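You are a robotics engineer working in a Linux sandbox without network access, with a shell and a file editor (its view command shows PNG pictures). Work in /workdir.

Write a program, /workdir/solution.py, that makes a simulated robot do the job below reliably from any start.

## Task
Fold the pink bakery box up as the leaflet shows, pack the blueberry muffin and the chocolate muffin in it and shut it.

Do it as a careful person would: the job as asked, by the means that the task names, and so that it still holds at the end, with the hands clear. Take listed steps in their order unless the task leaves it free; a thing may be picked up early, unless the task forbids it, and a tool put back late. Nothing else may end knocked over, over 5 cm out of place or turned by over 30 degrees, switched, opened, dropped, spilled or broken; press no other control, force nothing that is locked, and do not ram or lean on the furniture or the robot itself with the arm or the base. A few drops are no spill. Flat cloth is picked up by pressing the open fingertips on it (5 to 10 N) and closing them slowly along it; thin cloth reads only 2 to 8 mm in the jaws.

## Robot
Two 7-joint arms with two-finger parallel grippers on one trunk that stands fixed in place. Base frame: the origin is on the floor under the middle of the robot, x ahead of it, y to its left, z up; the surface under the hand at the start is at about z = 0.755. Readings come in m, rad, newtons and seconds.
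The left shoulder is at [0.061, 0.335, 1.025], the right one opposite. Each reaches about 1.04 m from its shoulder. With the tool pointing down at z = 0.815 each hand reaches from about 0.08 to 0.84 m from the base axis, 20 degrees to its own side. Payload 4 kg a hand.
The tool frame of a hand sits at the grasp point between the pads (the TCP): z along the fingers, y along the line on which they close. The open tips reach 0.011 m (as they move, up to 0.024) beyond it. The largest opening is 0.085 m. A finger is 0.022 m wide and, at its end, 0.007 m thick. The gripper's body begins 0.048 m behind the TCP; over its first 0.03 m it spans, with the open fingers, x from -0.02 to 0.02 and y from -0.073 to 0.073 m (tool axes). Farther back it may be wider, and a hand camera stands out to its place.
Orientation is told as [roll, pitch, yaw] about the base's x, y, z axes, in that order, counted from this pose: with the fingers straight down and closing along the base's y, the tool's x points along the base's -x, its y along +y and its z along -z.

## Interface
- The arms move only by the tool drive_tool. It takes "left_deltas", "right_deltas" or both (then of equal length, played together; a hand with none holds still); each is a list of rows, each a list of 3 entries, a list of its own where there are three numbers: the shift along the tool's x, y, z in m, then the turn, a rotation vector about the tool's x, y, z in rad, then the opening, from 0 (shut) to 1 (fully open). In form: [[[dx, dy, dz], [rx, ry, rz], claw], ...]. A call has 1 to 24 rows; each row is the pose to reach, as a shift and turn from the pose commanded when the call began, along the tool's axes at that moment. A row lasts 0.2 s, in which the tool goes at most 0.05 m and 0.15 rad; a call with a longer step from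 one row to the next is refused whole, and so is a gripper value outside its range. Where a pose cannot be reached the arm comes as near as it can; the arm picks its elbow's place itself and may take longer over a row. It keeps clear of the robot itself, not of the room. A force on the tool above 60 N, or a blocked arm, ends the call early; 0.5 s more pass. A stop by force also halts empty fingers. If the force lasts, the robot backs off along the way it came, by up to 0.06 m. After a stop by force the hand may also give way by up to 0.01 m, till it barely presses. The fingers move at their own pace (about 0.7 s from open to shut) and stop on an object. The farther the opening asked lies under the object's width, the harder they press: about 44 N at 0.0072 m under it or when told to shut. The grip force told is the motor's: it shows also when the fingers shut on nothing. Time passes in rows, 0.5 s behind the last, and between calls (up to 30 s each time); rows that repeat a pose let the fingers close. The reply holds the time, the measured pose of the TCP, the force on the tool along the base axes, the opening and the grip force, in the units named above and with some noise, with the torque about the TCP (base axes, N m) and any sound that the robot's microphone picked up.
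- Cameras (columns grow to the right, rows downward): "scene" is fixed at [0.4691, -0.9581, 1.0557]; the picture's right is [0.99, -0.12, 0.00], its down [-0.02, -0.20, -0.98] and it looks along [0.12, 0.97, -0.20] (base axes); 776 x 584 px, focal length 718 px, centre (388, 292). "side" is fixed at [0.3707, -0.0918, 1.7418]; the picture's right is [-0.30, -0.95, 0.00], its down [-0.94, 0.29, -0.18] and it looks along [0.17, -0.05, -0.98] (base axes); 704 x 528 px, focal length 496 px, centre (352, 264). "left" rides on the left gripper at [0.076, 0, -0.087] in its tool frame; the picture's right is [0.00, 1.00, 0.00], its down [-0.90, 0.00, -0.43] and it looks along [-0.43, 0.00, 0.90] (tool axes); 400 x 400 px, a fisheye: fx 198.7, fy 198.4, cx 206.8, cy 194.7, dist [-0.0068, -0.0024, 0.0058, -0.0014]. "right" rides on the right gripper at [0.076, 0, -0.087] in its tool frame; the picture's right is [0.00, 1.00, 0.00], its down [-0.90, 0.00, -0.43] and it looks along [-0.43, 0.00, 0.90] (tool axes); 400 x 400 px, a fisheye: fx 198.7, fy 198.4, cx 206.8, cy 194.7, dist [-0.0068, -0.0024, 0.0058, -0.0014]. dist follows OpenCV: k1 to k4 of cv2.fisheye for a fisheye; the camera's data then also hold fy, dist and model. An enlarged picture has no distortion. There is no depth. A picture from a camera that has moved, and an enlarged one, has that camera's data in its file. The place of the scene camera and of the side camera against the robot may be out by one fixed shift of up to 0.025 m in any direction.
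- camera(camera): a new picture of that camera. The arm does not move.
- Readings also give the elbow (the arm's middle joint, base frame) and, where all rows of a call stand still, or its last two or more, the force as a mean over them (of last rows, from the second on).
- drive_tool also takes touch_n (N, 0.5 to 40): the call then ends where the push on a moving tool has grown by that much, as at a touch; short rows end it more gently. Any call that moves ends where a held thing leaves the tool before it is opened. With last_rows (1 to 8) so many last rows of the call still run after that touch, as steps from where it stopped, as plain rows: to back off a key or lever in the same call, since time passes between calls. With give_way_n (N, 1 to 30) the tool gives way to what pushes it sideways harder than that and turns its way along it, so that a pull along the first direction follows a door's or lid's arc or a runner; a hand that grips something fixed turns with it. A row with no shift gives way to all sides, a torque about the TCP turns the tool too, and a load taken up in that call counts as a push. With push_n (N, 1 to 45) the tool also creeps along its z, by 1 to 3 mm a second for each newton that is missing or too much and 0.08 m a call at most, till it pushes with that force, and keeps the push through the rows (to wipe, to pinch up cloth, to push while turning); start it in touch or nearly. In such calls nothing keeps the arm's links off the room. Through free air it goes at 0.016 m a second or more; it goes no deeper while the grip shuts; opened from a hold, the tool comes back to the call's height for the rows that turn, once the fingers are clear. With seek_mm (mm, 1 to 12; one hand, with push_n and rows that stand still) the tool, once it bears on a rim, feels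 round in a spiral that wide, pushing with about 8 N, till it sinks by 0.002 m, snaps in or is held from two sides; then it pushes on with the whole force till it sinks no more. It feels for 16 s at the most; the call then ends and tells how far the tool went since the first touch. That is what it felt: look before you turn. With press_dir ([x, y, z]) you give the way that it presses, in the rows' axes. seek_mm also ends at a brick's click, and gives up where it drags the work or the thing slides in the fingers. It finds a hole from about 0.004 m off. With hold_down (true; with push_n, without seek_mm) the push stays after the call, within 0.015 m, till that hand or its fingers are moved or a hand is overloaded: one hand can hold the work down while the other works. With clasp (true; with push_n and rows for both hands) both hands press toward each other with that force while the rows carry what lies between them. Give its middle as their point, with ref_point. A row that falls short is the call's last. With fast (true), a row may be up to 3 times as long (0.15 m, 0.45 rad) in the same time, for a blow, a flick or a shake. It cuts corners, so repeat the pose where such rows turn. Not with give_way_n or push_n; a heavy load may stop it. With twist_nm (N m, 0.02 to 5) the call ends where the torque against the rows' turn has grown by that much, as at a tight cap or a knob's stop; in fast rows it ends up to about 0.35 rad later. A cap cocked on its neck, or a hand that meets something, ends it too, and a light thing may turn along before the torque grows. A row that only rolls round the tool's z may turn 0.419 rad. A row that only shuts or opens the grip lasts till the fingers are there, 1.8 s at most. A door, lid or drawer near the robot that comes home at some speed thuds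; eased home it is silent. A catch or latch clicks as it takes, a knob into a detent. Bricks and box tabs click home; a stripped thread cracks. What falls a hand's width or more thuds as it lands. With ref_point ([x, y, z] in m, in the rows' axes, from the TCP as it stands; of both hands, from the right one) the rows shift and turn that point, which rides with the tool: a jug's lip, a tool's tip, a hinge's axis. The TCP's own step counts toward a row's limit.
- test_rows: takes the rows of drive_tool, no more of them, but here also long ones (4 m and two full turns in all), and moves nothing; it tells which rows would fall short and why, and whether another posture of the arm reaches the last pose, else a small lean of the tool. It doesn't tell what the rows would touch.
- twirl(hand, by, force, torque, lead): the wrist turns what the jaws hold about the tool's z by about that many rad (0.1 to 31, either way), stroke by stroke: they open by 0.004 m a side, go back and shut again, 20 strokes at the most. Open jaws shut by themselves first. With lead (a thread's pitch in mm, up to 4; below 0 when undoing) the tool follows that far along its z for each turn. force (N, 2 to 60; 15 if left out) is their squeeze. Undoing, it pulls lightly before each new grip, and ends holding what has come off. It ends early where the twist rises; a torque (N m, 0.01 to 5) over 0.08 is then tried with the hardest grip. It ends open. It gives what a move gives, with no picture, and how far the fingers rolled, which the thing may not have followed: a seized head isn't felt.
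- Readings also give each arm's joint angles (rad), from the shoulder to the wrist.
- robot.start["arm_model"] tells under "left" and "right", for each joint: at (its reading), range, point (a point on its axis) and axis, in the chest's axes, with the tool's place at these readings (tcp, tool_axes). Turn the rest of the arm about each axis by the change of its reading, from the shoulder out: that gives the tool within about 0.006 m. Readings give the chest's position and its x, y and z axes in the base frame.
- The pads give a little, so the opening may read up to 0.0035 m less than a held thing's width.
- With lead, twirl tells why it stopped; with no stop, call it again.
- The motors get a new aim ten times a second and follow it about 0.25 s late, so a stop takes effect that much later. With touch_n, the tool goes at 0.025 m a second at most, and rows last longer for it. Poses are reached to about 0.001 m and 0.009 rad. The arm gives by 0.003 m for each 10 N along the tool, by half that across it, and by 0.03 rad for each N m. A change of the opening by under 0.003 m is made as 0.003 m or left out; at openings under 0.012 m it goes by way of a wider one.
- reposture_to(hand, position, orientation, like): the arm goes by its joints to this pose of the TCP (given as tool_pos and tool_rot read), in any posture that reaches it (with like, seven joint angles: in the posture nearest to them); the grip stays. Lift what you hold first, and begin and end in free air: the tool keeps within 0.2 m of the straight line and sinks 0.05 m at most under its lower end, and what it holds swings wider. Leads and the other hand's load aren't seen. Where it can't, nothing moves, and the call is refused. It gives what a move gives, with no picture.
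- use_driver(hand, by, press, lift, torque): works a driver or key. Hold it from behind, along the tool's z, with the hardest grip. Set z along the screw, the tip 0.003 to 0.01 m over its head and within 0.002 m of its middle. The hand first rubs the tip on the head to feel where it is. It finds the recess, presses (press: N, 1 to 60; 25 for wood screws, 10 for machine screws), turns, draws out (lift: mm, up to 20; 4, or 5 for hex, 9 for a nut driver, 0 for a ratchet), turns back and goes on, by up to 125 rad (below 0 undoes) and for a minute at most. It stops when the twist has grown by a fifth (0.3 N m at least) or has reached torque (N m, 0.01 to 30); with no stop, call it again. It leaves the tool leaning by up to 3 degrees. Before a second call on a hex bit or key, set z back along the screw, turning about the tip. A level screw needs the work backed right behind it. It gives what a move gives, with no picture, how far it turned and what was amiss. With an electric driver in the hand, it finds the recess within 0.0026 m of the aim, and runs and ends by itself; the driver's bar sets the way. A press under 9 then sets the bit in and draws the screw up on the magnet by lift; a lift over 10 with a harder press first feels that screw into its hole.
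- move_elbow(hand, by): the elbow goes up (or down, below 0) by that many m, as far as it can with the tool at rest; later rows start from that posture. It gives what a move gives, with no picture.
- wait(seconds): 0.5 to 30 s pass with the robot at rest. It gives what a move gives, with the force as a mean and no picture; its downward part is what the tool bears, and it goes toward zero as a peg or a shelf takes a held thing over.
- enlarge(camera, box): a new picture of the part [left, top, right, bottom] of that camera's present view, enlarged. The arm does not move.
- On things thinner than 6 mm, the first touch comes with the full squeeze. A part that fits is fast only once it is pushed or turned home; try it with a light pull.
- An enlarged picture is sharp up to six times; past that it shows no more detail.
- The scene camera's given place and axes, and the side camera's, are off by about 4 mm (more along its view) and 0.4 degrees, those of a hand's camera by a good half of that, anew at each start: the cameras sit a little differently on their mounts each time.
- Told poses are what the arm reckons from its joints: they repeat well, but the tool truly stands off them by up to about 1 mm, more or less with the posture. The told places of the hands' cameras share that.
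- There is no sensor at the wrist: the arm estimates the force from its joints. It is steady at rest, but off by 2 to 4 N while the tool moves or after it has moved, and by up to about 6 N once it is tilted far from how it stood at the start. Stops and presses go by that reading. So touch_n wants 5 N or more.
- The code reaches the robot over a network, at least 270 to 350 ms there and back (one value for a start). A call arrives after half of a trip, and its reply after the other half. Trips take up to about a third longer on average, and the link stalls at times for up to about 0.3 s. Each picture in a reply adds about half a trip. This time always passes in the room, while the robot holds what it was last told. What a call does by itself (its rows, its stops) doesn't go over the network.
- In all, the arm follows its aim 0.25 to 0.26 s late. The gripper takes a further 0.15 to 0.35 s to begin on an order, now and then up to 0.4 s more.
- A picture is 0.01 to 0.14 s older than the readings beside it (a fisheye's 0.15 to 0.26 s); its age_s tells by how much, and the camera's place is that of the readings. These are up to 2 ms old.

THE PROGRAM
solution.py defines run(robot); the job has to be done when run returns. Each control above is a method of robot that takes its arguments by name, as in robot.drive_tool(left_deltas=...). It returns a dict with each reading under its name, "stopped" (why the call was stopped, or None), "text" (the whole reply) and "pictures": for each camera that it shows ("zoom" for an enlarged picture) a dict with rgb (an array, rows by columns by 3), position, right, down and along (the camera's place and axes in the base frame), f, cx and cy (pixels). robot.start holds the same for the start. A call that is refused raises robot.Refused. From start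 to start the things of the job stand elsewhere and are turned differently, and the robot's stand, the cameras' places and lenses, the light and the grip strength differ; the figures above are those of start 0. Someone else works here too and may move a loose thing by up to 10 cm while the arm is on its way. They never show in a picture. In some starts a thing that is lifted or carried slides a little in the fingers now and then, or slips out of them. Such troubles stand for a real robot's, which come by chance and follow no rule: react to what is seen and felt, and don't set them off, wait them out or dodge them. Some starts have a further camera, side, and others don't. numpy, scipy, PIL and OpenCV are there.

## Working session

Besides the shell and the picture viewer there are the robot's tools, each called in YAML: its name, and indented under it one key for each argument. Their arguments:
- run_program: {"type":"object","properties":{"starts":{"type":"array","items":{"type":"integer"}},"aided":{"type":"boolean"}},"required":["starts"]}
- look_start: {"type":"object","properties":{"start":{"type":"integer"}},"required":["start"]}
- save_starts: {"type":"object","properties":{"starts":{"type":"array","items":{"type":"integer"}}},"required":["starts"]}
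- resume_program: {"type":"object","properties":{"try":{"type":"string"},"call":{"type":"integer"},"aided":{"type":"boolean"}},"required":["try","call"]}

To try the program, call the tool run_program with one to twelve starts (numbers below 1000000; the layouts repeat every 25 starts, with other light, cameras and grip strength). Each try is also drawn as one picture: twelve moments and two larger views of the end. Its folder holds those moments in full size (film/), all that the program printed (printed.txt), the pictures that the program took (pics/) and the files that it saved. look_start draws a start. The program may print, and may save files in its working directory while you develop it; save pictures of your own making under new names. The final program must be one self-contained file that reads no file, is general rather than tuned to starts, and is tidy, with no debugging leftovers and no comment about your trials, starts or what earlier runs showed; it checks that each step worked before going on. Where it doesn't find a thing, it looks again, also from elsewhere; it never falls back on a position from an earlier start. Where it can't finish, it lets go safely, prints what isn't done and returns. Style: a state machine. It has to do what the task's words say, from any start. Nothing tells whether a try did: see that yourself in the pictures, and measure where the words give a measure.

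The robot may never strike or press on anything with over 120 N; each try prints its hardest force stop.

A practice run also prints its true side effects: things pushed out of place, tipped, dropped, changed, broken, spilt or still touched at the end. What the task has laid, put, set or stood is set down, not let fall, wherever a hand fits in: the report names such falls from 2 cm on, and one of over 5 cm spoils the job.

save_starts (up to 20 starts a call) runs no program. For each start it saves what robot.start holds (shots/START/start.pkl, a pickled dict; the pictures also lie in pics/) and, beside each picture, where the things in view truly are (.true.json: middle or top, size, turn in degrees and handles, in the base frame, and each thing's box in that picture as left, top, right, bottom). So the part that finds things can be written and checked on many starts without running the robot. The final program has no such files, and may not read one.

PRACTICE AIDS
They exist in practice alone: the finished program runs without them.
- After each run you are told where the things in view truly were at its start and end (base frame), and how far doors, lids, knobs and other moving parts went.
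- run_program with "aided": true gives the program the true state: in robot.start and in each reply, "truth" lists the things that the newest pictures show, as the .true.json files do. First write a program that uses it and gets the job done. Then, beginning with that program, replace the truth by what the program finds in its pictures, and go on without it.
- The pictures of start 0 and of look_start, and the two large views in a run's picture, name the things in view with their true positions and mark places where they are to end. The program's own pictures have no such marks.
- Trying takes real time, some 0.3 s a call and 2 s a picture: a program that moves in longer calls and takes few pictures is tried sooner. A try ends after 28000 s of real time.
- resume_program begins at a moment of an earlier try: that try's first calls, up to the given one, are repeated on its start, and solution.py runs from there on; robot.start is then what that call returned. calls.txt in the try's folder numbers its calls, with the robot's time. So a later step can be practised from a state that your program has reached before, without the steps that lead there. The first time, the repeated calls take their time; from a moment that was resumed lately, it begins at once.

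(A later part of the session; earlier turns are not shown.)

run_program:
  starts: [313,314,315,316,317,318,319,320,321,322,323,324]

```text
start 313: the program ran to its end; ended at 537 s after 197 calls; force stops 0; side effects: none; picture: runs/072_start313/film.png
truly, at the start (base frame, m): pink bakery box middle [0.45, -0.239, 0.756], turned -110.0 degrees; blueberry muffin middle [0.485, 0.03, 0.787], turned 105.0 degrees; pink bakery box inside top [0.454, -0.24, 0.757], turned -110.0 degrees; chocolate muffin middle [0.581, 0.056, 0.787], turned 145.0 degrees; pink bakery box right outer wall middle [0.412, -0.339, 0.756], turned to -0.0 degrees (shut 90.0, open 0.0); pink bakery box right wall top middle [0.401, -0.37, 0.756], turned to -0.0 degrees (shut 90.0, open 0.0); muffin board middle [0.533, 0.043, 0.761], turned -75.0 degrees; pink bakery box right back ear middle [0.486, -0.35, 0.756], turned to 0.0 degrees (shut 90.0, open 0.0); pink bakery box right inner wall middle [0.389, -0.401, 0.756], turned to -0.0 degrees (shut 90.0, open 0.0); pink bakery box right front ear middle [0.35, -0.3, 0.756], turned to -0.0 degrees (shut 90.0, open 0.0); pink bakery box back wall middle [0.52, -0.265, 0.756], turned to -0.0 degrees (shut 90.0, open 0.0); pink bakery box front wall middle [0.38, -0.213, 0.756], turned to 0.0 degrees (shut 90.0, open 0.0); pink bakery box right lid wing middle [0.557, -0.375, 0.756], turned to 0.0 degrees (shut 90.0, open 0.0); pink bakery box left inner wall middle [0.51, -0.077, 0.756], turned to -0.0 degrees (shut 90.0, open 0.0); pink bakery box lid middle [0.588, -0.29, 0.756], turned to -0.0 degrees (shut 90.0, open 0.0); pink bakery box left wall top middle [0.499, -0.107, 0.756], turned to -0.0 degrees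 (shut 90.0, open 0.0)
truly, at the end (base frame, m): pink bakery box middle [0.414, -0.287, 0.756], turned -87.0 degrees; blueberry muffin middle [0.431, -0.315, 0.777], turned 52.0 degrees; pink bakery box inside top [0.418, -0.287, 0.757], turned -87.0 degrees; chocolate muffin middle [0.428, -0.256, 0.777], turned 85.0 degrees; pink bakery box left wall top middle [0.411, -0.214, 0.818], turned to 88.3 degrees (shut 90.0, open 0.0); pink bakery box right wall top middle [0.418, -0.361, 0.818], turned to 88.5 degrees (shut 90.0, open 0.0); pink bakery box left outer wall middle [0.411, -0.212, 0.787], turned to 89.6 degrees (shut 90.0, open 0.0); pink bakery box right outer wall middle [0.418, -0.363, 0.787], turned to 89.6 degrees (shut 90.0, open 0.0); pink bakery box right front ear middle [0.393, -0.362, 0.785], turned to 89.3 degrees (shut 90.0, open 0.0); pink bakery box left front ear middle [0.386, -0.215, 0.785], turned to 89.3 degrees (shut 90.0, open 0.0); pink bakery box left inner wall middle [0.411, -0.217, 0.788], turned to 91.0 degrees (shut 90.0, open 0.0); pink bakery box right inner wall middle [0.418, -0.358, 0.788], turned to 90.9 degrees (shut 90.0, open 0.0); pink bakery box left lid wing middle [0.412, -0.223, 0.793], turned to 97.8 degrees (shut 90.0, open 0.0); pink bakery box right lid wing middle [0.419, -0.351, 0.794], turned to 100.2 degrees (shut 90.0, open 0.0); pink bakery box left back ear middle [0.435, -0.213, 0.785], turned to 89.4 degrees (shut 90.0, open 0.0); pink bakery box right back ear middle [0.442, -0.36, 0.785], turned to 89.4 degrees (shut 90.0, open 0.0)
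truly, parts that move: pink bakery box right outer wall turns from 90 (shut) to 0 (open) degrees: -0 at the start, -0 to 90.4 on the way, 89.6 at the end; pink bakery box right wall top turns from 90 (shut) to 0 (open) degrees: -0 at the start, -0 to 88.5 on the way, 88.5 at the end; pink bakery box right back ear turns from 90 (shut) to 0 (open) degrees: 0 at the start, -14.7 to 154 on the way, 89.4 at the end; pink bakery box right inner wall turns from 90 (shut) to 0 (open) degrees: -0 at the start, -0 to 103.1 on the way, 90.9 at the end; pink bakery box right front ear turns from 90 (shut) to 0 (open) degrees: -0 at the start, -28.2 to 155.7 on the way, 89.3 at the end; pink bakery box back wall turns from 90 (shut) to 0 (open) degrees: -0 at the start, -0 to 145.2 on the way, 90.9 at the end; pink bakery box front wall turns from 90 (shut) to 0 (open) degrees: 0 at the start, 0 to 150.6 on the way, 89.2 at the end; pink bakery box right lid wing turns from 90 (shut) to 0 (open) degrees: 0 at the start, -0.4 to 170.8 on the way, 100.2 at the end
done

start 314: the program ran to its end; ended at 572 s after 205 calls; force stops 0; side effects: none; picture: runs/072_start314/film.png
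truly, at the start (base frame, m): pink bakery box middle [0.462, -0.096, 0.756], turned -115.0 degrees; blueberry muffin middle [0.572, 0.134, 0.788], turned 176.0 degrees; pink bakery box inside top [0.466, -0.097, 0.757], turned -115.0 degrees; chocolate muffin middle [0.579, 0.234, 0.787], turned -144.0 degrees; pink bakery box right back ear middle [0.489, -0.21, 0.756], turned to 0.0 degrees (shut 90.0, open 0.0); pink bakery box right lid wing middle [0.558, -0.24, 0.756], turned to -0.0 degrees (shut 90.0, open 0.0); pink bakery box right outer wall middle [0.417, -0.193, 0.756], turned to 0.0 degrees (shut 90.0, open 0.0); pink bakery box right wall top middle [0.403, -0.223, 0.756], turned to -0.0 degrees (shut 90.0, open 0.0); pink bakery box back wall middle [0.53, -0.127, 0.756], turned to -0.0 degrees (shut 90.0, open 0.0); pink bakery box right inner wall middle [0.389, -0.252, 0.756], turned to -0.0 degrees (shut 90.0, open 0.0); pink bakery box lid middle [0.596, -0.158, 0.756], turned to -0.0 degrees (shut 90.0, open 0.0); pink bakery box right front ear middle [0.357, -0.148, 0.756], turned to 0.0 degrees (shut 90.0, open 0.0); pink bakery box tuck flap middle [0.66, -0.187, 0.756], turned to 0.0 degrees (shut 90.0, open 0.0); pink bakery box front wall middle [0.395, -0.064, 0.756], turned to 0.0 degrees (shut 90.0, open 0.0); pink bakery box left back ear middle [0.567, -0.043, 0.756], turned to 0.0 degrees (shut 90.0, open 0.0); pink bakery box left lid wing middle [0.634, -0.076, 0.756], turned to 0.0 degrees (shut 90.0, open 0.0)
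truly, at the end (base frame, m): pink bakery box middle [0.416, -0.194, 0.756], turned -88.0 degrees; blueberry muffin middle [0.432, -0.221, 0.777], turned 107.0 degrees; pink bakery box inside top [0.42, -0.194, 0.757], turned -88.0 degrees; chocolate muffin middle [0.43, -0.163, 0.777], turned 138.0 degrees; pink bakery box left wall top middle [0.413, -0.12, 0.818], turned to 86.7 degrees (shut 90.0, open 0.0); pink bakery box right wall top middle [0.418, -0.268, 0.818], turned to 87.8 degrees (shut 90.0, open 0.0); pink bakery box left outer wall middle [0.413, -0.118, 0.787], turned to 89.6 degrees (shut 90.0, open 0.0); pink bakery box right outer wall middle [0.418, -0.27, 0.787], turned to 89.6 degrees (shut 90.0, open 0.0); pink bakery box right front ear middle [0.393, -0.269, 0.785], turned to 89.3 degrees (shut 90.0, open 0.0); pink bakery box left front ear middle [0.388, -0.121, 0.785], turned to 89.3 degrees (shut 90.0, open 0.0); pink bakery box left lid wing middle [0.415, -0.129, 0.793], turned to 94.7 degrees (shut 90.0, open 0.0); pink bakery box left inner wall middle [0.413, -0.123, 0.788], turned to 92.6 degrees (shut 90.0, open 0.0); pink bakery box right inner wall middle [0.418, -0.265, 0.788], turned to 91.5 degrees (shut 90.0, open 0.0); pink bakery box right lid wing middle [0.419, -0.259, 0.793], turned to 96.0 degrees (shut 90.0, open 0.0); pink bakery box left back ear middle [0.438, -0.12, 0.785], turned to 89.4 degrees (shut 90.0, open 0.0); pink bakery box right back ear middle [0.443, -0.267, 0.785], turned to 89.4 degrees (shut 90.0, open 0.0)
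truly, parts that move: pink bakery box right back ear turns from 90 (shut) to 0 (open) degrees: 0 at the start, -17.3 to 154 on the way, 89.4 at the end; pink bakery box right lid wing turns from 90 (shut) to 0 (open) degrees: -0 at the start, -0.3 to 163 on the way, 96 at the end; pink bakery box right outer wall turns from 90 (shut) to 0 (open) degrees: 0 at the start, 0 to 90.4 on the way, 89.6 at the end; pink bakery box right wall top turns from 90 (shut) to 0 (open) degrees: -0 at the start, -0 to 87.8 on the way, 87.8 at the end; pink bakery box back wall turns from 90 (shut) to 0 (open) degrees: -0 at the start, -0 to 145.7 on the way, 91.2 at the end; pink bakery box right inner wall turns from 90 (shut) to 0 (open) degrees: -0 at the start, -0 to 103.5 on the way, 91.5 at the end; pink bakery box lid turns from 90 (shut) to 0 (open) degrees: -0 at the start, -3.4 to 91.5 on the way, 91.5 at the end; pink bakery box right front ear turns from 90 (shut) to 0 (open) degrees: 0 at the start, -39.4 to 152.8 on the way, 89.3 at the end
done

start 315: the program ran to its end; ended at 538 s after 193 calls; force stops 0; side effects: none; picture: runs/072_start315/film.png
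truly, at the start (base frame, m): pink bakery box middle [0.523, -0.042, 0.756], turned -109.0 degrees; blueberry muffin middle [0.573, 0.266, 0.787], turned 62.0 degrees; pink bakery box inside top [0.527, -0.043, 0.757], turned -109.0 degrees; chocolate muffin middle [0.661, 0.219, 0.787], turned 102.0 degrees; pink bakery box right front ear middle [0.425, -0.106, 0.756], turned to -0.0 degrees (shut 90.0, open 0.0); pink bakery box right outer wall middle [0.489, -0.143, 0.756], turned to -0.0 degrees (shut 90.0, open 0.0); pink bakery box front wall middle [0.453, -0.018, 0.756], turned to 0.0 degrees (shut 90.0, open 0.0); pink bakery box right wall top middle [0.479, -0.175, 0.756], turned to -0.0 degrees (shut 90.0, open 0.0); pink bakery box right inner wall middle [0.468, -0.206, 0.756], turned to -0.0 degrees (shut 90.0, open 0.0); pink bakery box right back ear middle [0.563, -0.152, 0.756], turned to 0.0 degrees (shut 90.0, open 0.0); pink bakery box back wall middle [0.594, -0.066, 0.756], turned to -0.0 degrees (shut 90.0, open 0.0); pink bakery box left front ear middle [0.484, 0.069, 0.756], turned to -0.0 degrees (shut 90.0, open 0.0); pink bakery box left outer wall middle [0.558, 0.06, 0.756], turned to -0.0 degrees (shut 90.0, open 0.0); pink bakery box right lid wing middle [0.635, -0.174, 0.756], turned to 0.0 degrees (shut 90.0, open 0.0); pink bakery box left back ear middle [0.622, 0.022, 0.756], turned to 0.0 degrees (shut 90.0, open 0.0); pink bakery box lid middle [0.664, -0.089, 0.756], turned to -0.0 degrees (shut 90.0, open 0.0)
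truly, at the end (base frame, m): pink bakery box middle [0.463, -0.19, 0.756], turned -88.0 degrees; blueberry muffin middle [0.477, -0.16, 0.777], turned -18.0 degrees; chocolate muffin middle [0.48, -0.219, 0.777], turned 25.0 degrees; pink bakery box right wall top middle [0.466, -0.264, 0.818], turned to 88.2 degrees (shut 90.0, open 0.0); pink bakery box left wall top middle [0.46, -0.117, 0.818], turned to 86.3 degrees (shut 90.0, open 0.0); pink bakery box right outer wall middle [0.467, -0.266, 0.787], turned to 89.6 degrees (shut 90.0, open 0.0); pink bakery box right front ear middle [0.441, -0.265, 0.785], turned to 89.3 degrees (shut 90.0, open 0.0); pink bakery box left outer wall middle [0.46, -0.114, 0.787], turned to 89.6 degrees (shut 90.0, open 0.0); pink bakery box left front ear middle [0.435, -0.118, 0.785], turned to 89.3 degrees (shut 90.0, open 0.0); pink bakery box right inner wall middle [0.466, -0.261, 0.788], turned to 91.2 degrees (shut 90.0, open 0.0); pink bakery box left inner wall middle [0.46, -0.12, 0.788], turned to 93.0 degrees (shut 90.0, open 0.0); pink bakery box left lid wing middle [0.462, -0.125, 0.793], turned to 96.0 degrees (shut 90.0, open 0.0); pink bakery box right lid wing middle [0.467, -0.254, 0.794], turned to 98.9 degrees (shut 90.0, open 0.0); pink bakery box left back ear middle [0.484, -0.116, 0.785], turned to 89.4 degrees (shut 90.0, open 0.0); pink bakery box right back ear middle [0.491, -0.263, 0.785], turned to 89.4 degrees (shut 90.0, open 0.0); pink bakery box lid middle [0.463, -0.19, 0.816], turned to 91.5 degrees (shut 90.0, open 0.0)
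truly, parts that move: pink bakery box right front ear turns from 90 (shut) to 0 (open) degrees: -0 at the start, -35.3 to 155.2 on the way, 89.3 at the end; pink bakery box right outer wall turns from 90 (shut) to 0 (open) degrees: -0 at the start, -0 to 90.4 on the way, 89.6 at the end; pink bakery box front wall turns from 90 (shut) to 0 (open) degrees: 0 at the start, 0 to 152.1 on the way, 89.2 at the end; pink bakery box right wall top turns from 90 (shut) to 0 (open) degrees: -0 at the start, -0 to 88.2 on the way, 88.2 at the end; pink bakery box right inner wall turns from 90 (shut) to 0 (open) degrees: -0 at the start, -0 to 107.5 on the way, 91.2 at the end; pink bakery box right back ear turns from 90 (shut) to 0 (open) degrees: 0 at the start, -21 to 152.4 on the way, 89.4 at the end; pink bakery box back wall turns from 90 (shut) to 0 (open) degrees: -0 at the start, -0 to 147 on the way, 91.2 at the end; pink bakery box left front ear turns from 90 (shut) to 0 (open) degrees: -0 at the start, -35.3 to 155.2 on the way, 89.3 at the end
done

start 316: the program ran to its end; ended at 546 s after 205 calls; force stops 0; side effects: none; picture: runs/072_start316/film.png
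truly, at the start (base frame, m): pink bakery box middle [0.501, -0.112, 0.756], turned -78.0 degrees; blueberry muffin middle [0.53, 0.236, 0.787], turned -38.0 degrees; pink bakery box inside top [0.505, -0.111, 0.757], turned -78.0 degrees; chocolate muffin middle [0.468, 0.158, 0.788], turned 2.0 degrees; muffin board middle [0.499, 0.197, 0.762], turned 142.0 degrees; pink bakery box front wall middle [0.429, -0.127, 0.756], turned to -0.0 degrees (shut 90.0, open 0.0); pink bakery box right front ear middle [0.449, -0.217, 0.756], turned to -0.0 degrees (shut 90.0, open 0.0); pink bakery box left inner wall middle [0.465, 0.057, 0.756], turned to -0.1 degrees (shut 90.0, open 0.0); pink bakery box left front ear middle [0.411, -0.037, 0.756], turned to -0.0 degrees (shut 90.0, open 0.0); pink bakery box right outer wall middle [0.523, -0.217, 0.756], turned to -0.0 degrees (shut 90.0, open 0.0); pink bakery box left wall top middle [0.472, 0.025, 0.756], turned to -0.1 degrees (shut 90.0, open 0.0); pink bakery box left outer wall middle [0.479, -0.007, 0.756], turned to 0.1 degrees (shut 90.0, open 0.0); pink bakery box back wall middle [0.574, -0.096, 0.756], turned to 0.0 degrees (shut 90.0, open 0.0); pink bakery box right wall top middle [0.53, -0.249, 0.756], turned to 0.0 degrees (shut 90.0, open 0.0); pink bakery box right back ear middle [0.591, -0.187, 0.756], turned to 0.0 degrees (shut 90.0, open 0.0); pink bakery box left back ear middle [0.553, -0.007, 0.756], turned to 0.0 degrees (shut 90.0, open 0.0)
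truly, at the end (base frame, m): pink bakery box middle [0.413, -0.188, 0.756], turned -90.0 degrees; pink bakery box inside top [0.417, -0.188, 0.757], turned -90.0 degrees; chocolate muffin middle [0.427, -0.216, 0.777], turned -68.0 degrees; pink bakery box right wall top middle [0.413, -0.262, 0.818], turned to 89.2 degrees (shut 90.0, open 0.0); pink bakery box left wall top middle [0.412, -0.114, 0.818], turned to 87.8 degrees (shut 90.0, open 0.0); pink bakery box right outer wall middle [0.413, -0.264, 0.787], turned to 89.6 degrees (shut 90.0, open 0.0); pink bakery box left outer wall middle [0.412, -0.112, 0.787], turned to 89.6 degrees (shut 90.0, open 0.0); pink bakery box right front ear middle [0.388, -0.262, 0.785], turned to 89.3 degrees (shut 90.0, open 0.0); pink bakery box left front ear middle [0.387, -0.114, 0.785], turned to 89.3 degrees (shut 90.0, open 0.0); pink bakery box right inner wall middle [0.413, -0.259, 0.788], turned to 90.1 degrees (shut 90.0, open 0.0); pink bakery box right lid wing middle [0.414, -0.252, 0.793], turned to 97.9 degrees (shut 90.0, open 0.0); pink bakery box left inner wall middle [0.412, -0.117, 0.788], turned to 91.5 degrees (shut 90.0, open 0.0); pink bakery box left lid wing middle [0.413, -0.123, 0.793], turned to 96.2 degrees (shut 90.0, open 0.0); pink bakery box right back ear middle [0.437, -0.261, 0.785], turned to 89.4 degrees (shut 90.0, open 0.0); pink bakery box left back ear middle [0.436, -0.114, 0.785], turned to 89.4 degrees (shut 90.0, open 0.0); muffin board middle [0.499, 0.197, 0.761], turned 142.0 degrees
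truly, parts that move: pink bakery box front wall turns from 90 (shut) to 0 (open) degrees: -0 at the start, -0 to 152 on the way, 89.2 at the end; pink bakery box right front ear turns from 90 (shut) to 0 (open) degrees: -0 at the start, -35 to 153.2 on the way, 89.3 at the end; pink bakery box left inner wall turns from 90 (shut) to 0 (open) degrees: -0.1 at the start, -0.1 to 107.3 on the way, 91.5 at the end; pink bakery box left front ear turns from 90 (shut) to 0 (open) degrees: -0 at the start, -35 to 153.9 on the way, 89.3 at the end; pink bakery box right outer wall turns from 90 (shut) to 0 (open) degrees: -0 at the start, -0 to 90.4 on the way, 89.6 at the end; pink bakery box left wall top turns from 90 (shut) to 0 (open) degrees: -0.1 at the start, -0.1 to 88.3 on the way, 87.8 at the end; pink bakery box left outer wall turns from 90 (shut) to 0 (open) degrees: 0.1 at the start, 0 to 90.4 on the way, 89.6 at the end; pink bakery box back wall turns from 90 (shut) to 0 (open) degrees: 0 at the start, 0 to 145.7 on the way, 91 at the end
done

start 317: the program ran to its end; ended at 521 s after 199 calls; force stops 0; side effects: none; picture: runs/072_start317/film.png
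truly, at the start (base frame, m): pink bakery box middle [0.471, -0.234, 0.756], turned -110.0 degrees; blueberry muffin middle [0.577, 0.081, 0.787], turned -175.0 degrees; pink bakery box inside top [0.475, -0.236, 0.757], turned -110.0 degrees; chocolate muffin middle [0.568, 0.181, 0.787], turned -135.0 degrees; pink bakery box right outer wall middle [0.435, -0.335, 0.756], turned to -0.0 degrees (shut 90.0, open 0.0); pink bakery box right back ear middle [0.508, -0.346, 0.756], turned to 0.0 degrees (shut 90.0, open 0.0); pink bakery box back wall middle [0.541, -0.26, 0.756], turned to -0.0 degrees (shut 90.0, open 0.0); pink bakery box right wall top middle [0.423, -0.366, 0.756], turned to -0.0 degrees (shut 90.0, open 0.0); pink bakery box right front ear middle [0.371, -0.296, 0.756], turned to -0.0 degrees (shut 90.0, open 0.0); pink bakery box front wall middle [0.401, -0.209, 0.756], turned to 0.0 degrees (shut 90.0, open 0.0); muffin board middle [0.572, 0.131, 0.761], turned 5.0 degrees; pink bakery box right inner wall middle [0.412, -0.397, 0.756], turned to -0.0 degrees (shut 90.0, open 0.0); pink bakery box right lid wing middle [0.579, -0.369, 0.756], turned to 0.0 degrees (shut 90.0, open 0.0); pink bakery box lid middle [0.61, -0.285, 0.756], turned to -0.0 degrees (shut 90.0, open 0.0); pink bakery box left back ear middle [0.571, -0.172, 0.756], turned to 0.0 degrees (shut 90.0, open 0.0); pink bakery box left outer wall middle [0.508, -0.134, 0.756], turned to -0.0 degrees (shut 90.0, open 0.0)
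truly, at the end (base frame, m): pink bakery box middle [0.416, -0.246, 0.756], turned -91.0 degrees; blueberry muffin middle [0.431, -0.276, 0.777], turned 120.0 degrees; pink bakery box inside top [0.42, -0.246, 0.757], turned -91.0 degrees; chocolate muffin middle [0.432, -0.218, 0.777], turned 151.0 degrees; pink bakery box right wall top middle [0.415, -0.32, 0.818], turned to 88.6 degrees (shut 90.0, open 0.0); pink bakery box left wall top middle [0.417, -0.173, 0.818], turned to 86.4 degrees (shut 90.0, open 0.0); pink bakery box right outer wall middle [0.415, -0.322, 0.787], turned to 89.6 degrees (shut 90.0, open 0.0); pink bakery box left outer wall middle [0.417, -0.17, 0.787], turned to 89.6 degrees (shut 90.0, open 0.0); pink bakery box left front ear middle [0.392, -0.172, 0.785], turned to 89.3 degrees (shut 90.0, open 0.0); pink bakery box right front ear middle [0.39, -0.32, 0.785], turned to 89.4 degrees (shut 90.0, open 0.0); pink bakery box right inner wall middle [0.415, -0.317, 0.788], turned to 90.7 degrees (shut 90.0, open 0.0); pink bakery box left inner wall middle [0.417, -0.176, 0.788], turned to 93.0 degrees (shut 90.0, open 0.0); pink bakery box right lid wing middle [0.416, -0.311, 0.793], turned to 98.3 degrees (shut 90.0, open 0.0); pink bakery box left lid wing middle [0.418, -0.181, 0.793], turned to 95.6 degrees (shut 90.0, open 0.0); pink bakery box right back ear middle [0.439, -0.32, 0.785], turned to 89.4 degrees (shut 90.0, open 0.0); pink bakery box left back ear middle [0.441, -0.173, 0.785], turned to 89.4 degrees (shut 90.0, open 0.0)
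truly, parts that move: pink bakery box right outer wall turns from 90 (shut) to 0 (open) degrees: -0 at the start, -0 to 90.4 on the way, 89.6 at the end; pink bakery box right back ear turns from 90 (shut) to 0 (open) degrees: 0 at the start, -18.8 to 152.8 on the way, 89.4 at the end; pink bakery box back wall turns from 90 (shut) to 0 (open) degrees: -0 at the start, -0 to 146.2 on the way, 91.1 at the end; pink bakery box right wall top turns from 90 (shut) to 0 (open) degrees: -0 at the start, -0 to 88.7 on the way, 88.6 at the end; pink bakery box right front ear turns from 90 (shut) to 0 (open) degrees: -0 at the start, -32.6 to 157.6 on the way, 89.4 at the end; pink bakery box front wall turns from 90 (shut) to 0 (open) degrees: 0 at the start, 0 to 151.5 on the way, 89.2 at the end; pink bakery box right inner wall turns from 90 (shut) to 0 (open) degrees: -0 at the start, -0 to 107 on the way, 90.7 at the end; pink bakery box right lid wing turns from 90 (shut) to 0 (open) degrees: 0 at the start, -0.5 to 167.1 on the way, 98.3 at the end
done

start 318: the program ran to its end; ended at 579 s after 206 calls; force stops 0; side effects: none; picture: runs/072_start318/film.png
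truly, at the start (base frame, m): pink bakery box middle [0.45, -0.042, 0.756], turned -90.0 degrees; blueberry muffin middle [0.548, 0.237, 0.788], turned -67.0 degrees; pink bakery box inside top [0.454, -0.042, 0.757], turned -90.0 degrees; chocolate muffin middle [0.455, 0.199, 0.788], turned -27.0 degrees; muffin board middle [0.502, 0.218, 0.762], turned 113.0 degrees; pink bakery box right outer wall middle [0.451, -0.149, 0.756], turned to 0.0 degrees (shut 90.0, open 0.0); pink bakery box right wall top middle [0.451, -0.182, 0.756], turned to -0.0 degrees (shut 90.0, open 0.0); pink bakery box right front ear middle [0.378, -0.135, 0.756], turned to 0.0 degrees (shut 90.0, open 0.0); pink bakery box right inner wall middle [0.451, -0.215, 0.756], turned to -0.0 degrees (shut 90.0, open 0.0); pink bakery box right back ear middle [0.523, -0.134, 0.756], turned to 0.0 degrees (shut 90.0, open 0.0); pink bakery box front wall middle [0.376, -0.043, 0.756], turned to 0.0 degrees (shut 90.0, open 0.0); pink bakery box back wall middle [0.525, -0.042, 0.756], turned to -0.0 degrees (shut 90.0, open 0.0); pink bakery box right lid wing middle [0.599, -0.132, 0.756], turned to 0.0 degrees (shut 90.0, open 0.0); pink bakery box left inner wall middle [0.449, 0.131, 0.756], turned to -0.1 degrees (shut 90.0, open 0.0); pink bakery box lid middle [0.598, -0.041, 0.756], turned to 0.0 degrees (shut 90.0, open 0.0); pink bakery box left front ear middle [0.377, 0.05, 0.756], turned to -0.0 degrees (shut 90.0, open 0.0)
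truly, at the end (base frame, m): pink bakery box middle [0.412, -0.191, 0.756], turned -87.0 degrees; blueberry muffin middle [0.425, -0.161, 0.777], turned -143.0 degrees; pink bakery box inside top [0.416, -0.191, 0.757], turned -87.0 degrees; chocolate muffin middle [0.428, -0.219, 0.777], turned -97.0 degrees; pink bakery box right wall top middle [0.416, -0.264, 0.818], turned to 90.4 degrees (shut 90.0, open 0.0); pink bakery box left wall top middle [0.409, -0.117, 0.818], turned to 87.3 degrees (shut 90.0, open 0.0); pink bakery box right outer wall middle [0.416, -0.267, 0.787], turned to 89.6 degrees (shut 90.0, open 0.0); pink bakery box right front ear middle [0.391, -0.266, 0.785], turned to 89.3 degrees (shut 90.0, open 0.0); pink bakery box left outer wall middle [0.408, -0.115, 0.787], turned to 89.6 degrees (shut 90.0, open 0.0); pink bakery box right inner wall middle [0.416, -0.262, 0.788], turned to 88.9 degrees (shut 90.0, open 0.0); pink bakery box left front ear middle [0.383, -0.119, 0.785], turned to 89.3 degrees (shut 90.0, open 0.0); pink bakery box left inner wall middle [0.409, -0.12, 0.788], turned to 92.1 degrees (shut 90.0, open 0.0); pink bakery box left lid wing middle [0.41, -0.125, 0.793], turned to 95.3 degrees (shut 90.0, open 0.0); pink bakery box right lid wing middle [0.417, -0.255, 0.793], turned to 98.4 degrees (shut 90.0, open 0.0); pink bakery box left back ear middle [0.433, -0.116, 0.785], turned to 89.4 degrees (shut 90.0, open 0.0); pink bakery box right back ear middle [0.44, -0.263, 0.785], turned to 89.4 degrees (shut 90.0, open 0.0)
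truly, parts that move: pink bakery box right outer wall turns from 90 (shut) to 0 (open) degrees: 0 at the start, 0 to 90.4 on the way, 89.6 at the end; pink bakery box right wall top turns from 90 (shut) to 0 (open) degrees: -0 at the start, -0 to 93.8 on the way, 90.4 at the end; pink bakery box right front ear turns from 90 (shut) to 0 (open) degrees: 0 at the start, -34 to 152.4 on the way, 89.3 at the end; pink bakery box right inner wall turns from 90 (shut) to 0 (open) degrees: -0 at the start, -0 to 106.8 on the way, 88.9 at the end; pink bakery box right back ear turns from 90 (shut) to 0 (open) degrees: 0 at the start, -17.1 to 156.6 on the way, 89.4 at the end; pink bakery box front wall turns from 90 (shut) to 0 (open) degrees: 0 at the start, 0 to 151.8 on the way, 89.2 at the end; pink bakery box back wall turns from 90 (shut) to 0 (open) degrees: -0 at the start, -0 to 145.6 on the way, 91.1 at the end; pink bakery box right lid wing turns from 90 (shut) to 0 (open) degrees: 0 at the start, -0.4 to 167 on the way, 98.4 at the end
done

start 319: the program ran to its end; ended at 593 s after 222 calls; force stops 1, the hardest at 67 N; side effects: none; picture: runs/072_start319/film.png
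truly, at the start (base frame, m): pink bakery box middle [0.474, -0.151, 0.756], turned -80.0 degrees; blueberry muffin middle [0.53, 0.133, 0.787], turned 84.0 degrees; pink bakery box inside top [0.478, -0.15, 0.757], turned -80.0 degrees; chocolate muffin middle [0.629, 0.122, 0.787], turned 124.0 degrees; muffin board middle [0.579, 0.128, 0.761], turned -96.0 degrees; pink bakery box left inner wall middle [0.444, 0.019, 0.756], turned to -0.0 degrees (shut 90.0, open 0.0); pink bakery box left wall top middle [0.45, -0.013, 0.756], turned to -0.0 degrees (shut 90.0, open 0.0); pink bakery box right outer wall middle [0.493, -0.256, 0.756], turned to -0.0 degrees (shut 90.0, open 0.0); pink bakery box left back ear middle [0.53, -0.047, 0.756], turned to 0.0 degrees (shut 90.0, open 0.0); pink bakery box right wall top middle [0.499, -0.289, 0.756], turned to -0.0 degrees (shut 90.0, open 0.0); pink bakery box right back ear middle [0.562, -0.229, 0.756], turned to 0.0 degrees (shut 90.0, open 0.0); pink bakery box left lid wing middle [0.604, -0.036, 0.756], turned to 0.0 degrees (shut 90.0, open 0.0); pink bakery box left outer wall middle [0.456, -0.045, 0.756], turned to -0.0 degrees (shut 90.0, open 0.0); pink bakery box right front ear middle [0.419, -0.254, 0.756], turned to -0.0 degrees (shut 90.0, open 0.0); pink bakery box right inner wall middle [0.505, -0.321, 0.756], turned to -0.0 degrees (shut 90.0, open 0.0); pink bakery box back wall middle [0.548, -0.138, 0.756], turned to -0.0 degrees (shut 90.0, open 0.0)
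truly, at the end (base frame, m): pink bakery box middle [0.461, -0.209, 0.756], turned -88.0 degrees; blueberry muffin middle [0.476, -0.234, 0.777], turned 17.0 degrees; pink bakery box inside top [0.465, -0.208, 0.757], turned -88.0 degrees; chocolate muffin middle [0.474, -0.176, 0.777], turned 56.0 degrees; pink bakery box left wall top middle [0.458, -0.135, 0.818], turned to 89.5 degrees (shut 90.0, open 0.0); pink bakery box right wall top middle [0.463, -0.282, 0.818], turned to 88.0 degrees (shut 90.0, open 0.0); pink bakery box left outer wall middle [0.458, -0.133, 0.787], turned to 89.6 degrees (shut 90.0, open 0.0); pink bakery box left front ear middle [0.433, -0.136, 0.785], turned to 89.3 degrees (shut 90.0, open 0.0); pink bakery box left lid wing middle [0.459, -0.143, 0.793], turned to 95.2 degrees (shut 90.0, open 0.0); pink bakery box left inner wall middle [0.458, -0.138, 0.788], turned to 89.9 degrees (shut 90.0, open 0.0); pink bakery box right outer wall middle [0.463, -0.285, 0.787], turned to 89.6 degrees (shut 90.0, open 0.0); pink bakery box right front ear middle [0.438, -0.283, 0.785], turned to 89.3 degrees (shut 90.0, open 0.0); pink bakery box left back ear middle [0.482, -0.134, 0.785], turned to 89.4 degrees (shut 90.0, open 0.0); pink bakery box right inner wall middle [0.463, -0.279, 0.788], turned to 91.3 degrees (shut 90.0, open 0.0); pink bakery box right back ear middle [0.488, -0.281, 0.785], turned to 89.4 degrees (shut 90.0, open 0.0); muffin board middle [0.579, 0.128, 0.761], turned -96.0 degrees
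truly, parts that move: pink bakery box left inner wall turns from 90 (shut) to 0 (open) degrees: -0 at the start, -0 to 107.4 on the way, 89.9 at the end; pink bakery box left wall top turns from 90 (shut) to 0 (open) degrees: -0 at the start, -0 to 96.4 on the way, 89.5 at the end; pink bakery box right outer wall turns from 90 (shut) to 0 (open) degrees: -0 at the start, -0 to 90.4 on the way, 89.6 at the end; pink bakery box left back ear turns from 90 (shut) to 0 (open) degrees: 0 at the start, -16.8 to 153.3 on the way, 89.4 at the end; pink bakery box right wall top turns from 90 (shut) to 0 (open) degrees: -0 at the start, -0 to 88 on the way, 88 at the end; pink bakery box right back ear turns from 90 (shut) to 0 (open) degrees: 0 at the start, -16.8 to 154.5 on the way, 89.4 at the end; pink bakery box left lid wing turns from 90 (shut) to 0 (open) degrees: 0 at the start, 0 to 161.1 on the way, 95.2 at the end; pink bakery box left outer wall turns from 90 (shut) to 0 (open) degrees: -0 at the start, -0 to 90.4 on the way, 89.6 at the end
latch: stopped in row 3 (left hand): the force on the tool passed its limit at 67 N (the readings are from after the stop); the commanded pose is now the measured one
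done

start 320: the program ran to its end; ended at 546 s after 198 calls; force stops 0; side effects: none; picture: runs/072_start320/film.png
truly, at the start (base frame, m): pink bakery box middle [0.471, -0.134, 0.756], turned -104.0 degrees; blueberry muffin middle [0.486, 0.162, 0.787], turned 85.0 degrees; pink bakery box inside top [0.474, -0.135, 0.757], turned -104.0 degrees; chocolate muffin middle [0.586, 0.154, 0.787], turned 125.0 degrees; pink bakery box right back ear middle [0.519, -0.241, 0.756], turned to 0.0 degrees (shut 90.0, open 0.0); pink bakery box right outer wall middle [0.445, -0.238, 0.756], turned to -0.0 degrees (shut 90.0, open 0.0); pink bakery box right wall top middle [0.437, -0.271, 0.756], turned to -0.0 degrees (shut 90.0, open 0.0); pink bakery box back wall middle [0.543, -0.152, 0.756], turned to -0.0 degrees (shut 90.0, open 0.0); pink bakery box right inner wall middle [0.429, -0.302, 0.756], turned to -0.0 degrees (shut 90.0, open 0.0); pink bakery box right lid wing middle [0.592, -0.257, 0.756], turned to 0.0 degrees (shut 90.0, open 0.0); pink bakery box right front ear middle [0.378, -0.206, 0.756], turned to -0.0 degrees (shut 90.0, open 0.0); pink bakery box lid middle [0.614, -0.17, 0.756], turned to -0.0 degrees (shut 90.0, open 0.0); pink bakery box front wall middle [0.399, -0.117, 0.756], turned to 0.0 degrees (shut 90.0, open 0.0); muffin board middle [0.536, 0.158, 0.761], turned -95.0 degrees; pink bakery box left back ear middle [0.563, -0.062, 0.756], turned to 0.0 degrees (shut 90.0, open 0.0); pink bakery box tuck flap middle [0.682, -0.186, 0.756], turned to -0.0 degrees (shut 90.0, open 0.0)
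truly, at the end (base frame, m): pink bakery box middle [0.415, -0.19, 0.756], turned -89.0 degrees; blueberry muffin middle [0.432, -0.22, 0.777], turned 17.0 degrees; pink bakery box inside top [0.419, -0.19, 0.757], turned -89.0 degrees; chocolate muffin middle [0.43, -0.16, 0.777], turned 55.0 degrees; pink bakery box left wall top middle [0.414, -0.117, 0.818], turned to 87.9 degrees (shut 90.0, open 0.0); pink bakery box right wall top middle [0.417, -0.264, 0.818], turned to 88.2 degrees (shut 90.0, open 0.0); pink bakery box left outer wall middle [0.414, -0.114, 0.787], turned to 89.6 degrees (shut 90.0, open 0.0); pink bakery box right outer wall middle [0.417, -0.266, 0.787], turned to 89.6 degrees (shut 90.0, open 0.0); pink bakery box right front ear middle [0.392, -0.264, 0.785], turned to 89.3 degrees (shut 90.0, open 0.0); pink bakery box left front ear middle [0.389, -0.117, 0.785], turned to 89.3 degrees (shut 90.0, open 0.0); pink bakery box left inner wall middle [0.414, -0.119, 0.788], turned to 91.5 degrees (shut 90.0, open 0.0); pink bakery box left lid wing middle [0.415, -0.125, 0.793], turned to 96.7 degrees (shut 90.0, open 0.0); pink bakery box right inner wall middle [0.417, -0.261, 0.788], turned to 91.1 degrees (shut 90.0, open 0.0); pink bakery box right lid wing middle [0.418, -0.254, 0.794], turned to 99.2 degrees (shut 90.0, open 0.0); pink bakery box left back ear middle [0.438, -0.116, 0.785], turned to 89.4 degrees (shut 90.0, open 0.0); pink bakery box right back ear middle [0.441, -0.263, 0.785], turned to 89.4 degrees (shut 90.0, open 0.0)
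truly, parts that move: pink bakery box right back ear turns from 90 (shut) to 0 (open) degrees: 0 at the start, -16.9 to 154.5 on the way, 89.4 at the end; pink bakery box right outer wall turns from 90 (shut) to 0 (open) degrees: -0 at the start, -0 to 90.4 on the way, 89.6 at the end; pink bakery box right wall top turns from 90 (shut) to 0 (open) degrees: -0 at the start, -0 to 88.2 on the way, 88.2 at the end; pink bakery box back wall turns from 90 (shut) to 0 (open) degrees: -0 at the start, -0 to 145.6 on the way, 91.2 at the end; pink bakery box right inner wall turns from 90 (shut) to 0 (open) degrees: -0 at the start, -0 to 106.8 on the way, 91.1 at the end; pink bakery box right lid wing turns from 90 (shut) to 0 (open) degrees: 0 at the start, -0.4 to 168 on the way, 99.2 at the end; pink bakery box right front ear turns from 90 (shut) to 0 (open) degrees: -0 at the start, -29.1 to 155.5 on the way, 89.3 at the end; pink bakery box lid turns from 90 (shut) to 0 (open) degrees: -0 at the start, -0 to 91.5 on the way, 91.5 at the end
done

start 321: the program ran to its end; ended at 527 s after 194 calls; force stops 0; side effects: none; picture: runs/072_start321/film.png
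truly, at the start (base frame, m): pink bakery box middle [0.486, -0.151, 0.756], turned -85.0 degrees; blueberry muffin middle [0.622, 0.17, 0.787], turned -48.0 degrees; pink bakery box inside top [0.49, -0.151, 0.757], turned -85.0 degrees; chocolate muffin middle [0.548, 0.103, 0.787], turned -8.0 degrees; muffin board middle [0.585, 0.137, 0.761], turned 132.0 degrees; pink bakery box right outer wall middle [0.494, -0.258, 0.756], turned to -0.0 degrees (shut 90.0, open 0.0); pink bakery box left inner wall middle [0.472, 0.021, 0.756], turned to -0.0 degrees (shut 90.0, open 0.0); pink bakery box right wall top middle [0.497, -0.291, 0.756], turned to -0.0 degrees (shut 90.0, open 0.0); pink bakery box right back ear middle [0.565, -0.237, 0.756], turned to 0.0 degrees (shut 90.0, open 0.0); pink bakery box right front ear middle [0.421, -0.249, 0.756], turned to -0.0 degrees (shut 90.0, open 0.0); pink bakery box right inner wall middle [0.499, -0.324, 0.756], turned to -0.0 degrees (shut 90.0, open 0.0); pink bakery box back wall middle [0.56, -0.145, 0.756], turned to -0.0 degrees (shut 90.0, open 0.0); pink bakery box front wall middle [0.412, -0.157, 0.756], turned to 0.0 degrees (shut 90.0, open 0.0); pink bakery box left wall top middle [0.474, -0.011, 0.756], turned to -0.0 degrees (shut 90.0, open 0.0); pink bakery box right lid wing middle [0.64, -0.229, 0.756], turned to 0.0 degrees (shut 90.0, open 0.0); pink bakery box left outer wall middle [0.477, -0.045, 0.756], turned to -0.0 degrees (shut 90.0, open 0.0)
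truly, at the end (base frame, m): pink bakery box middle [0.469, -0.226, 0.756], turned -90.0 degrees; blueberry muffin middle [0.484, -0.195, 0.777], turned -122.0 degrees; chocolate muffin middle [0.485, -0.255, 0.777], turned -75.0 degrees; pink bakery box left wall top middle [0.469, -0.152, 0.818], turned to 86.1 degrees (shut 90.0, open 0.0); pink bakery box right wall top middle [0.47, -0.3, 0.818], turned to 88.8 degrees (shut 90.0, open 0.0); pink bakery box left outer wall middle [0.469, -0.15, 0.787], turned to 89.6 degrees (shut 90.0, open 0.0); pink bakery box right outer wall middle [0.47, -0.302, 0.787], turned to 89.6 degrees (shut 90.0, open 0.0); pink bakery box left front ear middle [0.444, -0.152, 0.785], turned to 89.3 degrees (shut 90.0, open 0.0); pink bakery box right front ear middle [0.445, -0.3, 0.785], turned to 89.3 degrees (shut 90.0, open 0.0); pink bakery box left inner wall middle [0.469, -0.155, 0.788], turned to 93.2 degrees (shut 90.0, open 0.0); pink bakery box left lid wing middle [0.47, -0.161, 0.793], turned to 95.7 degrees (shut 90.0, open 0.0); pink bakery box right inner wall middle [0.47, -0.297, 0.788], turned to 90.5 degrees (shut 90.0, open 0.0); pink bakery box right lid wing middle [0.471, -0.29, 0.793], turned to 98.2 degrees (shut 90.0, open 0.0); pink bakery box left back ear middle [0.493, -0.152, 0.785], turned to 89.4 degrees (shut 90.0, open 0.0); pink bakery box right back ear middle [0.494, -0.299, 0.785], turned to 89.4 degrees (shut 90.0, open 0.0); muffin board middle [0.585, 0.137, 0.761], turned 132.0 degrees
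truly, parts that move: pink bakery box right outer wall turns from 90 (shut) to 0 (open) degrees: -0 at the start, -0 to 90.4 on the way, 89.6 at the end; pink bakery box left inner wall turns from 90 (shut) to 0 (open) degrees: -0 at the start, -0 to 106.6 on the way, 93.2 at the end; pink bakery box right wall top turns from 90 (shut) to 0 (open) degrees: -0 at the start, -0 to 88.9 on the way, 88.8 at the end; pink bakery box right back ear turns from 90 (shut) to 0 (open) degrees: 0 at the start, -16.9 to 154.2 on the way, 89.4 at the end; pink bakery box right front ear turns from 90 (shut) to 0 (open) degrees: -0 at the start, -27.7 to 151.8 on the way, 89.3 at the end; pink bakery box right inner wall turns from 90 (shut) to 0 (open) degrees: -0 at the start, -0 to 106.5 on the way, 90.5 at the end; pink bakery box back wall turns from 90 (shut) to 0 (open) degrees: -0 at the start, -0 to 145.6 on the way, 91 at the end; pink bakery box front wall turns from 90 (shut) to 0 (open) degrees: 0 at the start, 0 to 150.4 on the way, 89.2 at the end
done

start 322: the program ran to its end; ended at 547 s after 199 calls; force stops 0; side effects: none; picture: runs/072_start322/film.png
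truly, at the start (base frame, m): pink bakery box middle [0.506, -0.135, 0.756], turned -91.0 degrees; blueberry muffin middle [0.478, 0.162, 0.787], turned 84.0 degrees; pink bakery box inside top [0.51, -0.135, 0.757], turned -91.0 degrees; chocolate muffin middle [0.578, 0.151, 0.787], turned 124.0 degrees; pink bakery box right outer wall middle [0.505, -0.242, 0.756], turned to -0.0 degrees (shut 90.0, open 0.0); muffin board middle [0.528, 0.157, 0.761], turned -96.0 degrees; pink bakery box right wall top middle [0.504, -0.276, 0.756], turned to -0.0 degrees (shut 90.0, open 0.0); pink bakery box right front ear middle [0.432, -0.227, 0.756], turned to -0.0 degrees (shut 90.0, open 0.0); pink bakery box right back ear middle [0.577, -0.228, 0.756], turned to 0.0 degrees (shut 90.0, open 0.0); pink bakery box front wall middle [0.432, -0.134, 0.756], turned to 0.0 degrees (shut 90.0, open 0.0); pink bakery box back wall middle [0.58, -0.136, 0.756], turned to -0.0 degrees (shut 90.0, open 0.0); pink bakery box right inner wall middle [0.504, -0.308, 0.756], turned to -0.0 degrees (shut 90.0, open 0.0); pink bakery box right lid wing middle [0.653, -0.227, 0.756], turned to 0.0 degrees (shut 90.0, open 0.0); pink bakery box lid middle [0.654, -0.137, 0.756], turned to -0.0 degrees (shut 90.0, open 0.0); pink bakery box left outer wall middle [0.507, -0.028, 0.756], turned to -0.0 degrees (shut 90.0, open 0.0); pink bakery box left front ear middle [0.434, -0.042, 0.756], turned to -0.0 degrees (shut 90.0, open 0.0)
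truly, at the end (base frame, m): pink bakery box middle [0.413, -0.191, 0.756], turned -87.0 degrees; blueberry muffin middle [0.43, -0.219, 0.777], turned 19.0 degrees; pink bakery box inside top [0.417, -0.19, 0.757], turned -87.0 degrees; chocolate muffin middle [0.427, -0.16, 0.777], turned 56.0 degrees; pink bakery box right wall top middle [0.416, -0.264, 0.818], turned to 90.4 degrees (shut 90.0, open 0.0); pink bakery box left wall top middle [0.409, -0.117, 0.818], turned to 86.9 degrees (shut 90.0, open 0.0); pink bakery box right outer wall middle [0.417, -0.267, 0.787], turned to 89.6 degrees (shut 90.0, open 0.0); pink bakery box right front ear middle [0.391, -0.265, 0.785], turned to 89.3 degrees (shut 90.0, open 0.0); pink bakery box left outer wall middle [0.409, -0.115, 0.787], turned to 89.6 degrees (shut 90.0, open 0.0); pink bakery box left front ear middle [0.384, -0.118, 0.785], turned to 89.3 degrees (shut 90.0, open 0.0); pink bakery box right inner wall middle [0.416, -0.261, 0.788], turned to 88.9 degrees (shut 90.0, open 0.0); pink bakery box left inner wall middle [0.41, -0.12, 0.788], turned to 92.4 degrees (shut 90.0, open 0.0); pink bakery box left lid wing middle [0.411, -0.125, 0.793], turned to 95.6 degrees (shut 90.0, open 0.0); pink bakery box right lid wing middle [0.417, -0.254, 0.794], turned to 99.6 degrees (shut 90.0, open 0.0); pink bakery box left back ear middle [0.434, -0.116, 0.785], turned to 89.4 degrees (shut 90.0, open 0.0); muffin board middle [0.528, 0.157, 0.761], turned -96.0 degrees
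truly, parts that move: pink bakery box right outer wall turns from 90 (shut) to 0 (open) degrees: -0 at the start, -0 to 90.4 on the way, 89.6 at the end; pink bakery box right wall top turns from 90 (shut) to 0 (open) degrees: -0 at the start, -0 to 96.4 on the way, 90.4 at the end; pink bakery box right front ear turns from 90 (shut) to 0 (open) degrees: -0 at the start, -27.7 to 156.4 on the way, 89.3 at the end; pink bakery box right back ear turns from 90 (shut) to 0 (open) degrees: 0 at the start, -19.1 to 153.7 on the way, 89.4 at the end; pink bakery box front wall turns from 90 (shut) to 0 (open) degrees: 0 at the start, 0 to 150.5 on the way, 89.2 at the end; pink bakery box back wall turns from 90 (shut) to 0 (open) degrees: -0 at the start, -0 to 146.3 on the way, 91.2 at the end; pink bakery box right inner wall turns from 90 (shut) to 0 (open) degrees: -0 at the start, -0 to 100.5 on the way, 88.9 at the end; pink bakery box right lid wing turns from 90 (shut) to 0 (open) degrees: 0 at the start, -1 to 169 on the way, 99.6 at the end
done

start 323: the program ran to its end; ended at 536 s after 193 calls; force stops 0; side effects: none; picture: runs/072_start323/film.png
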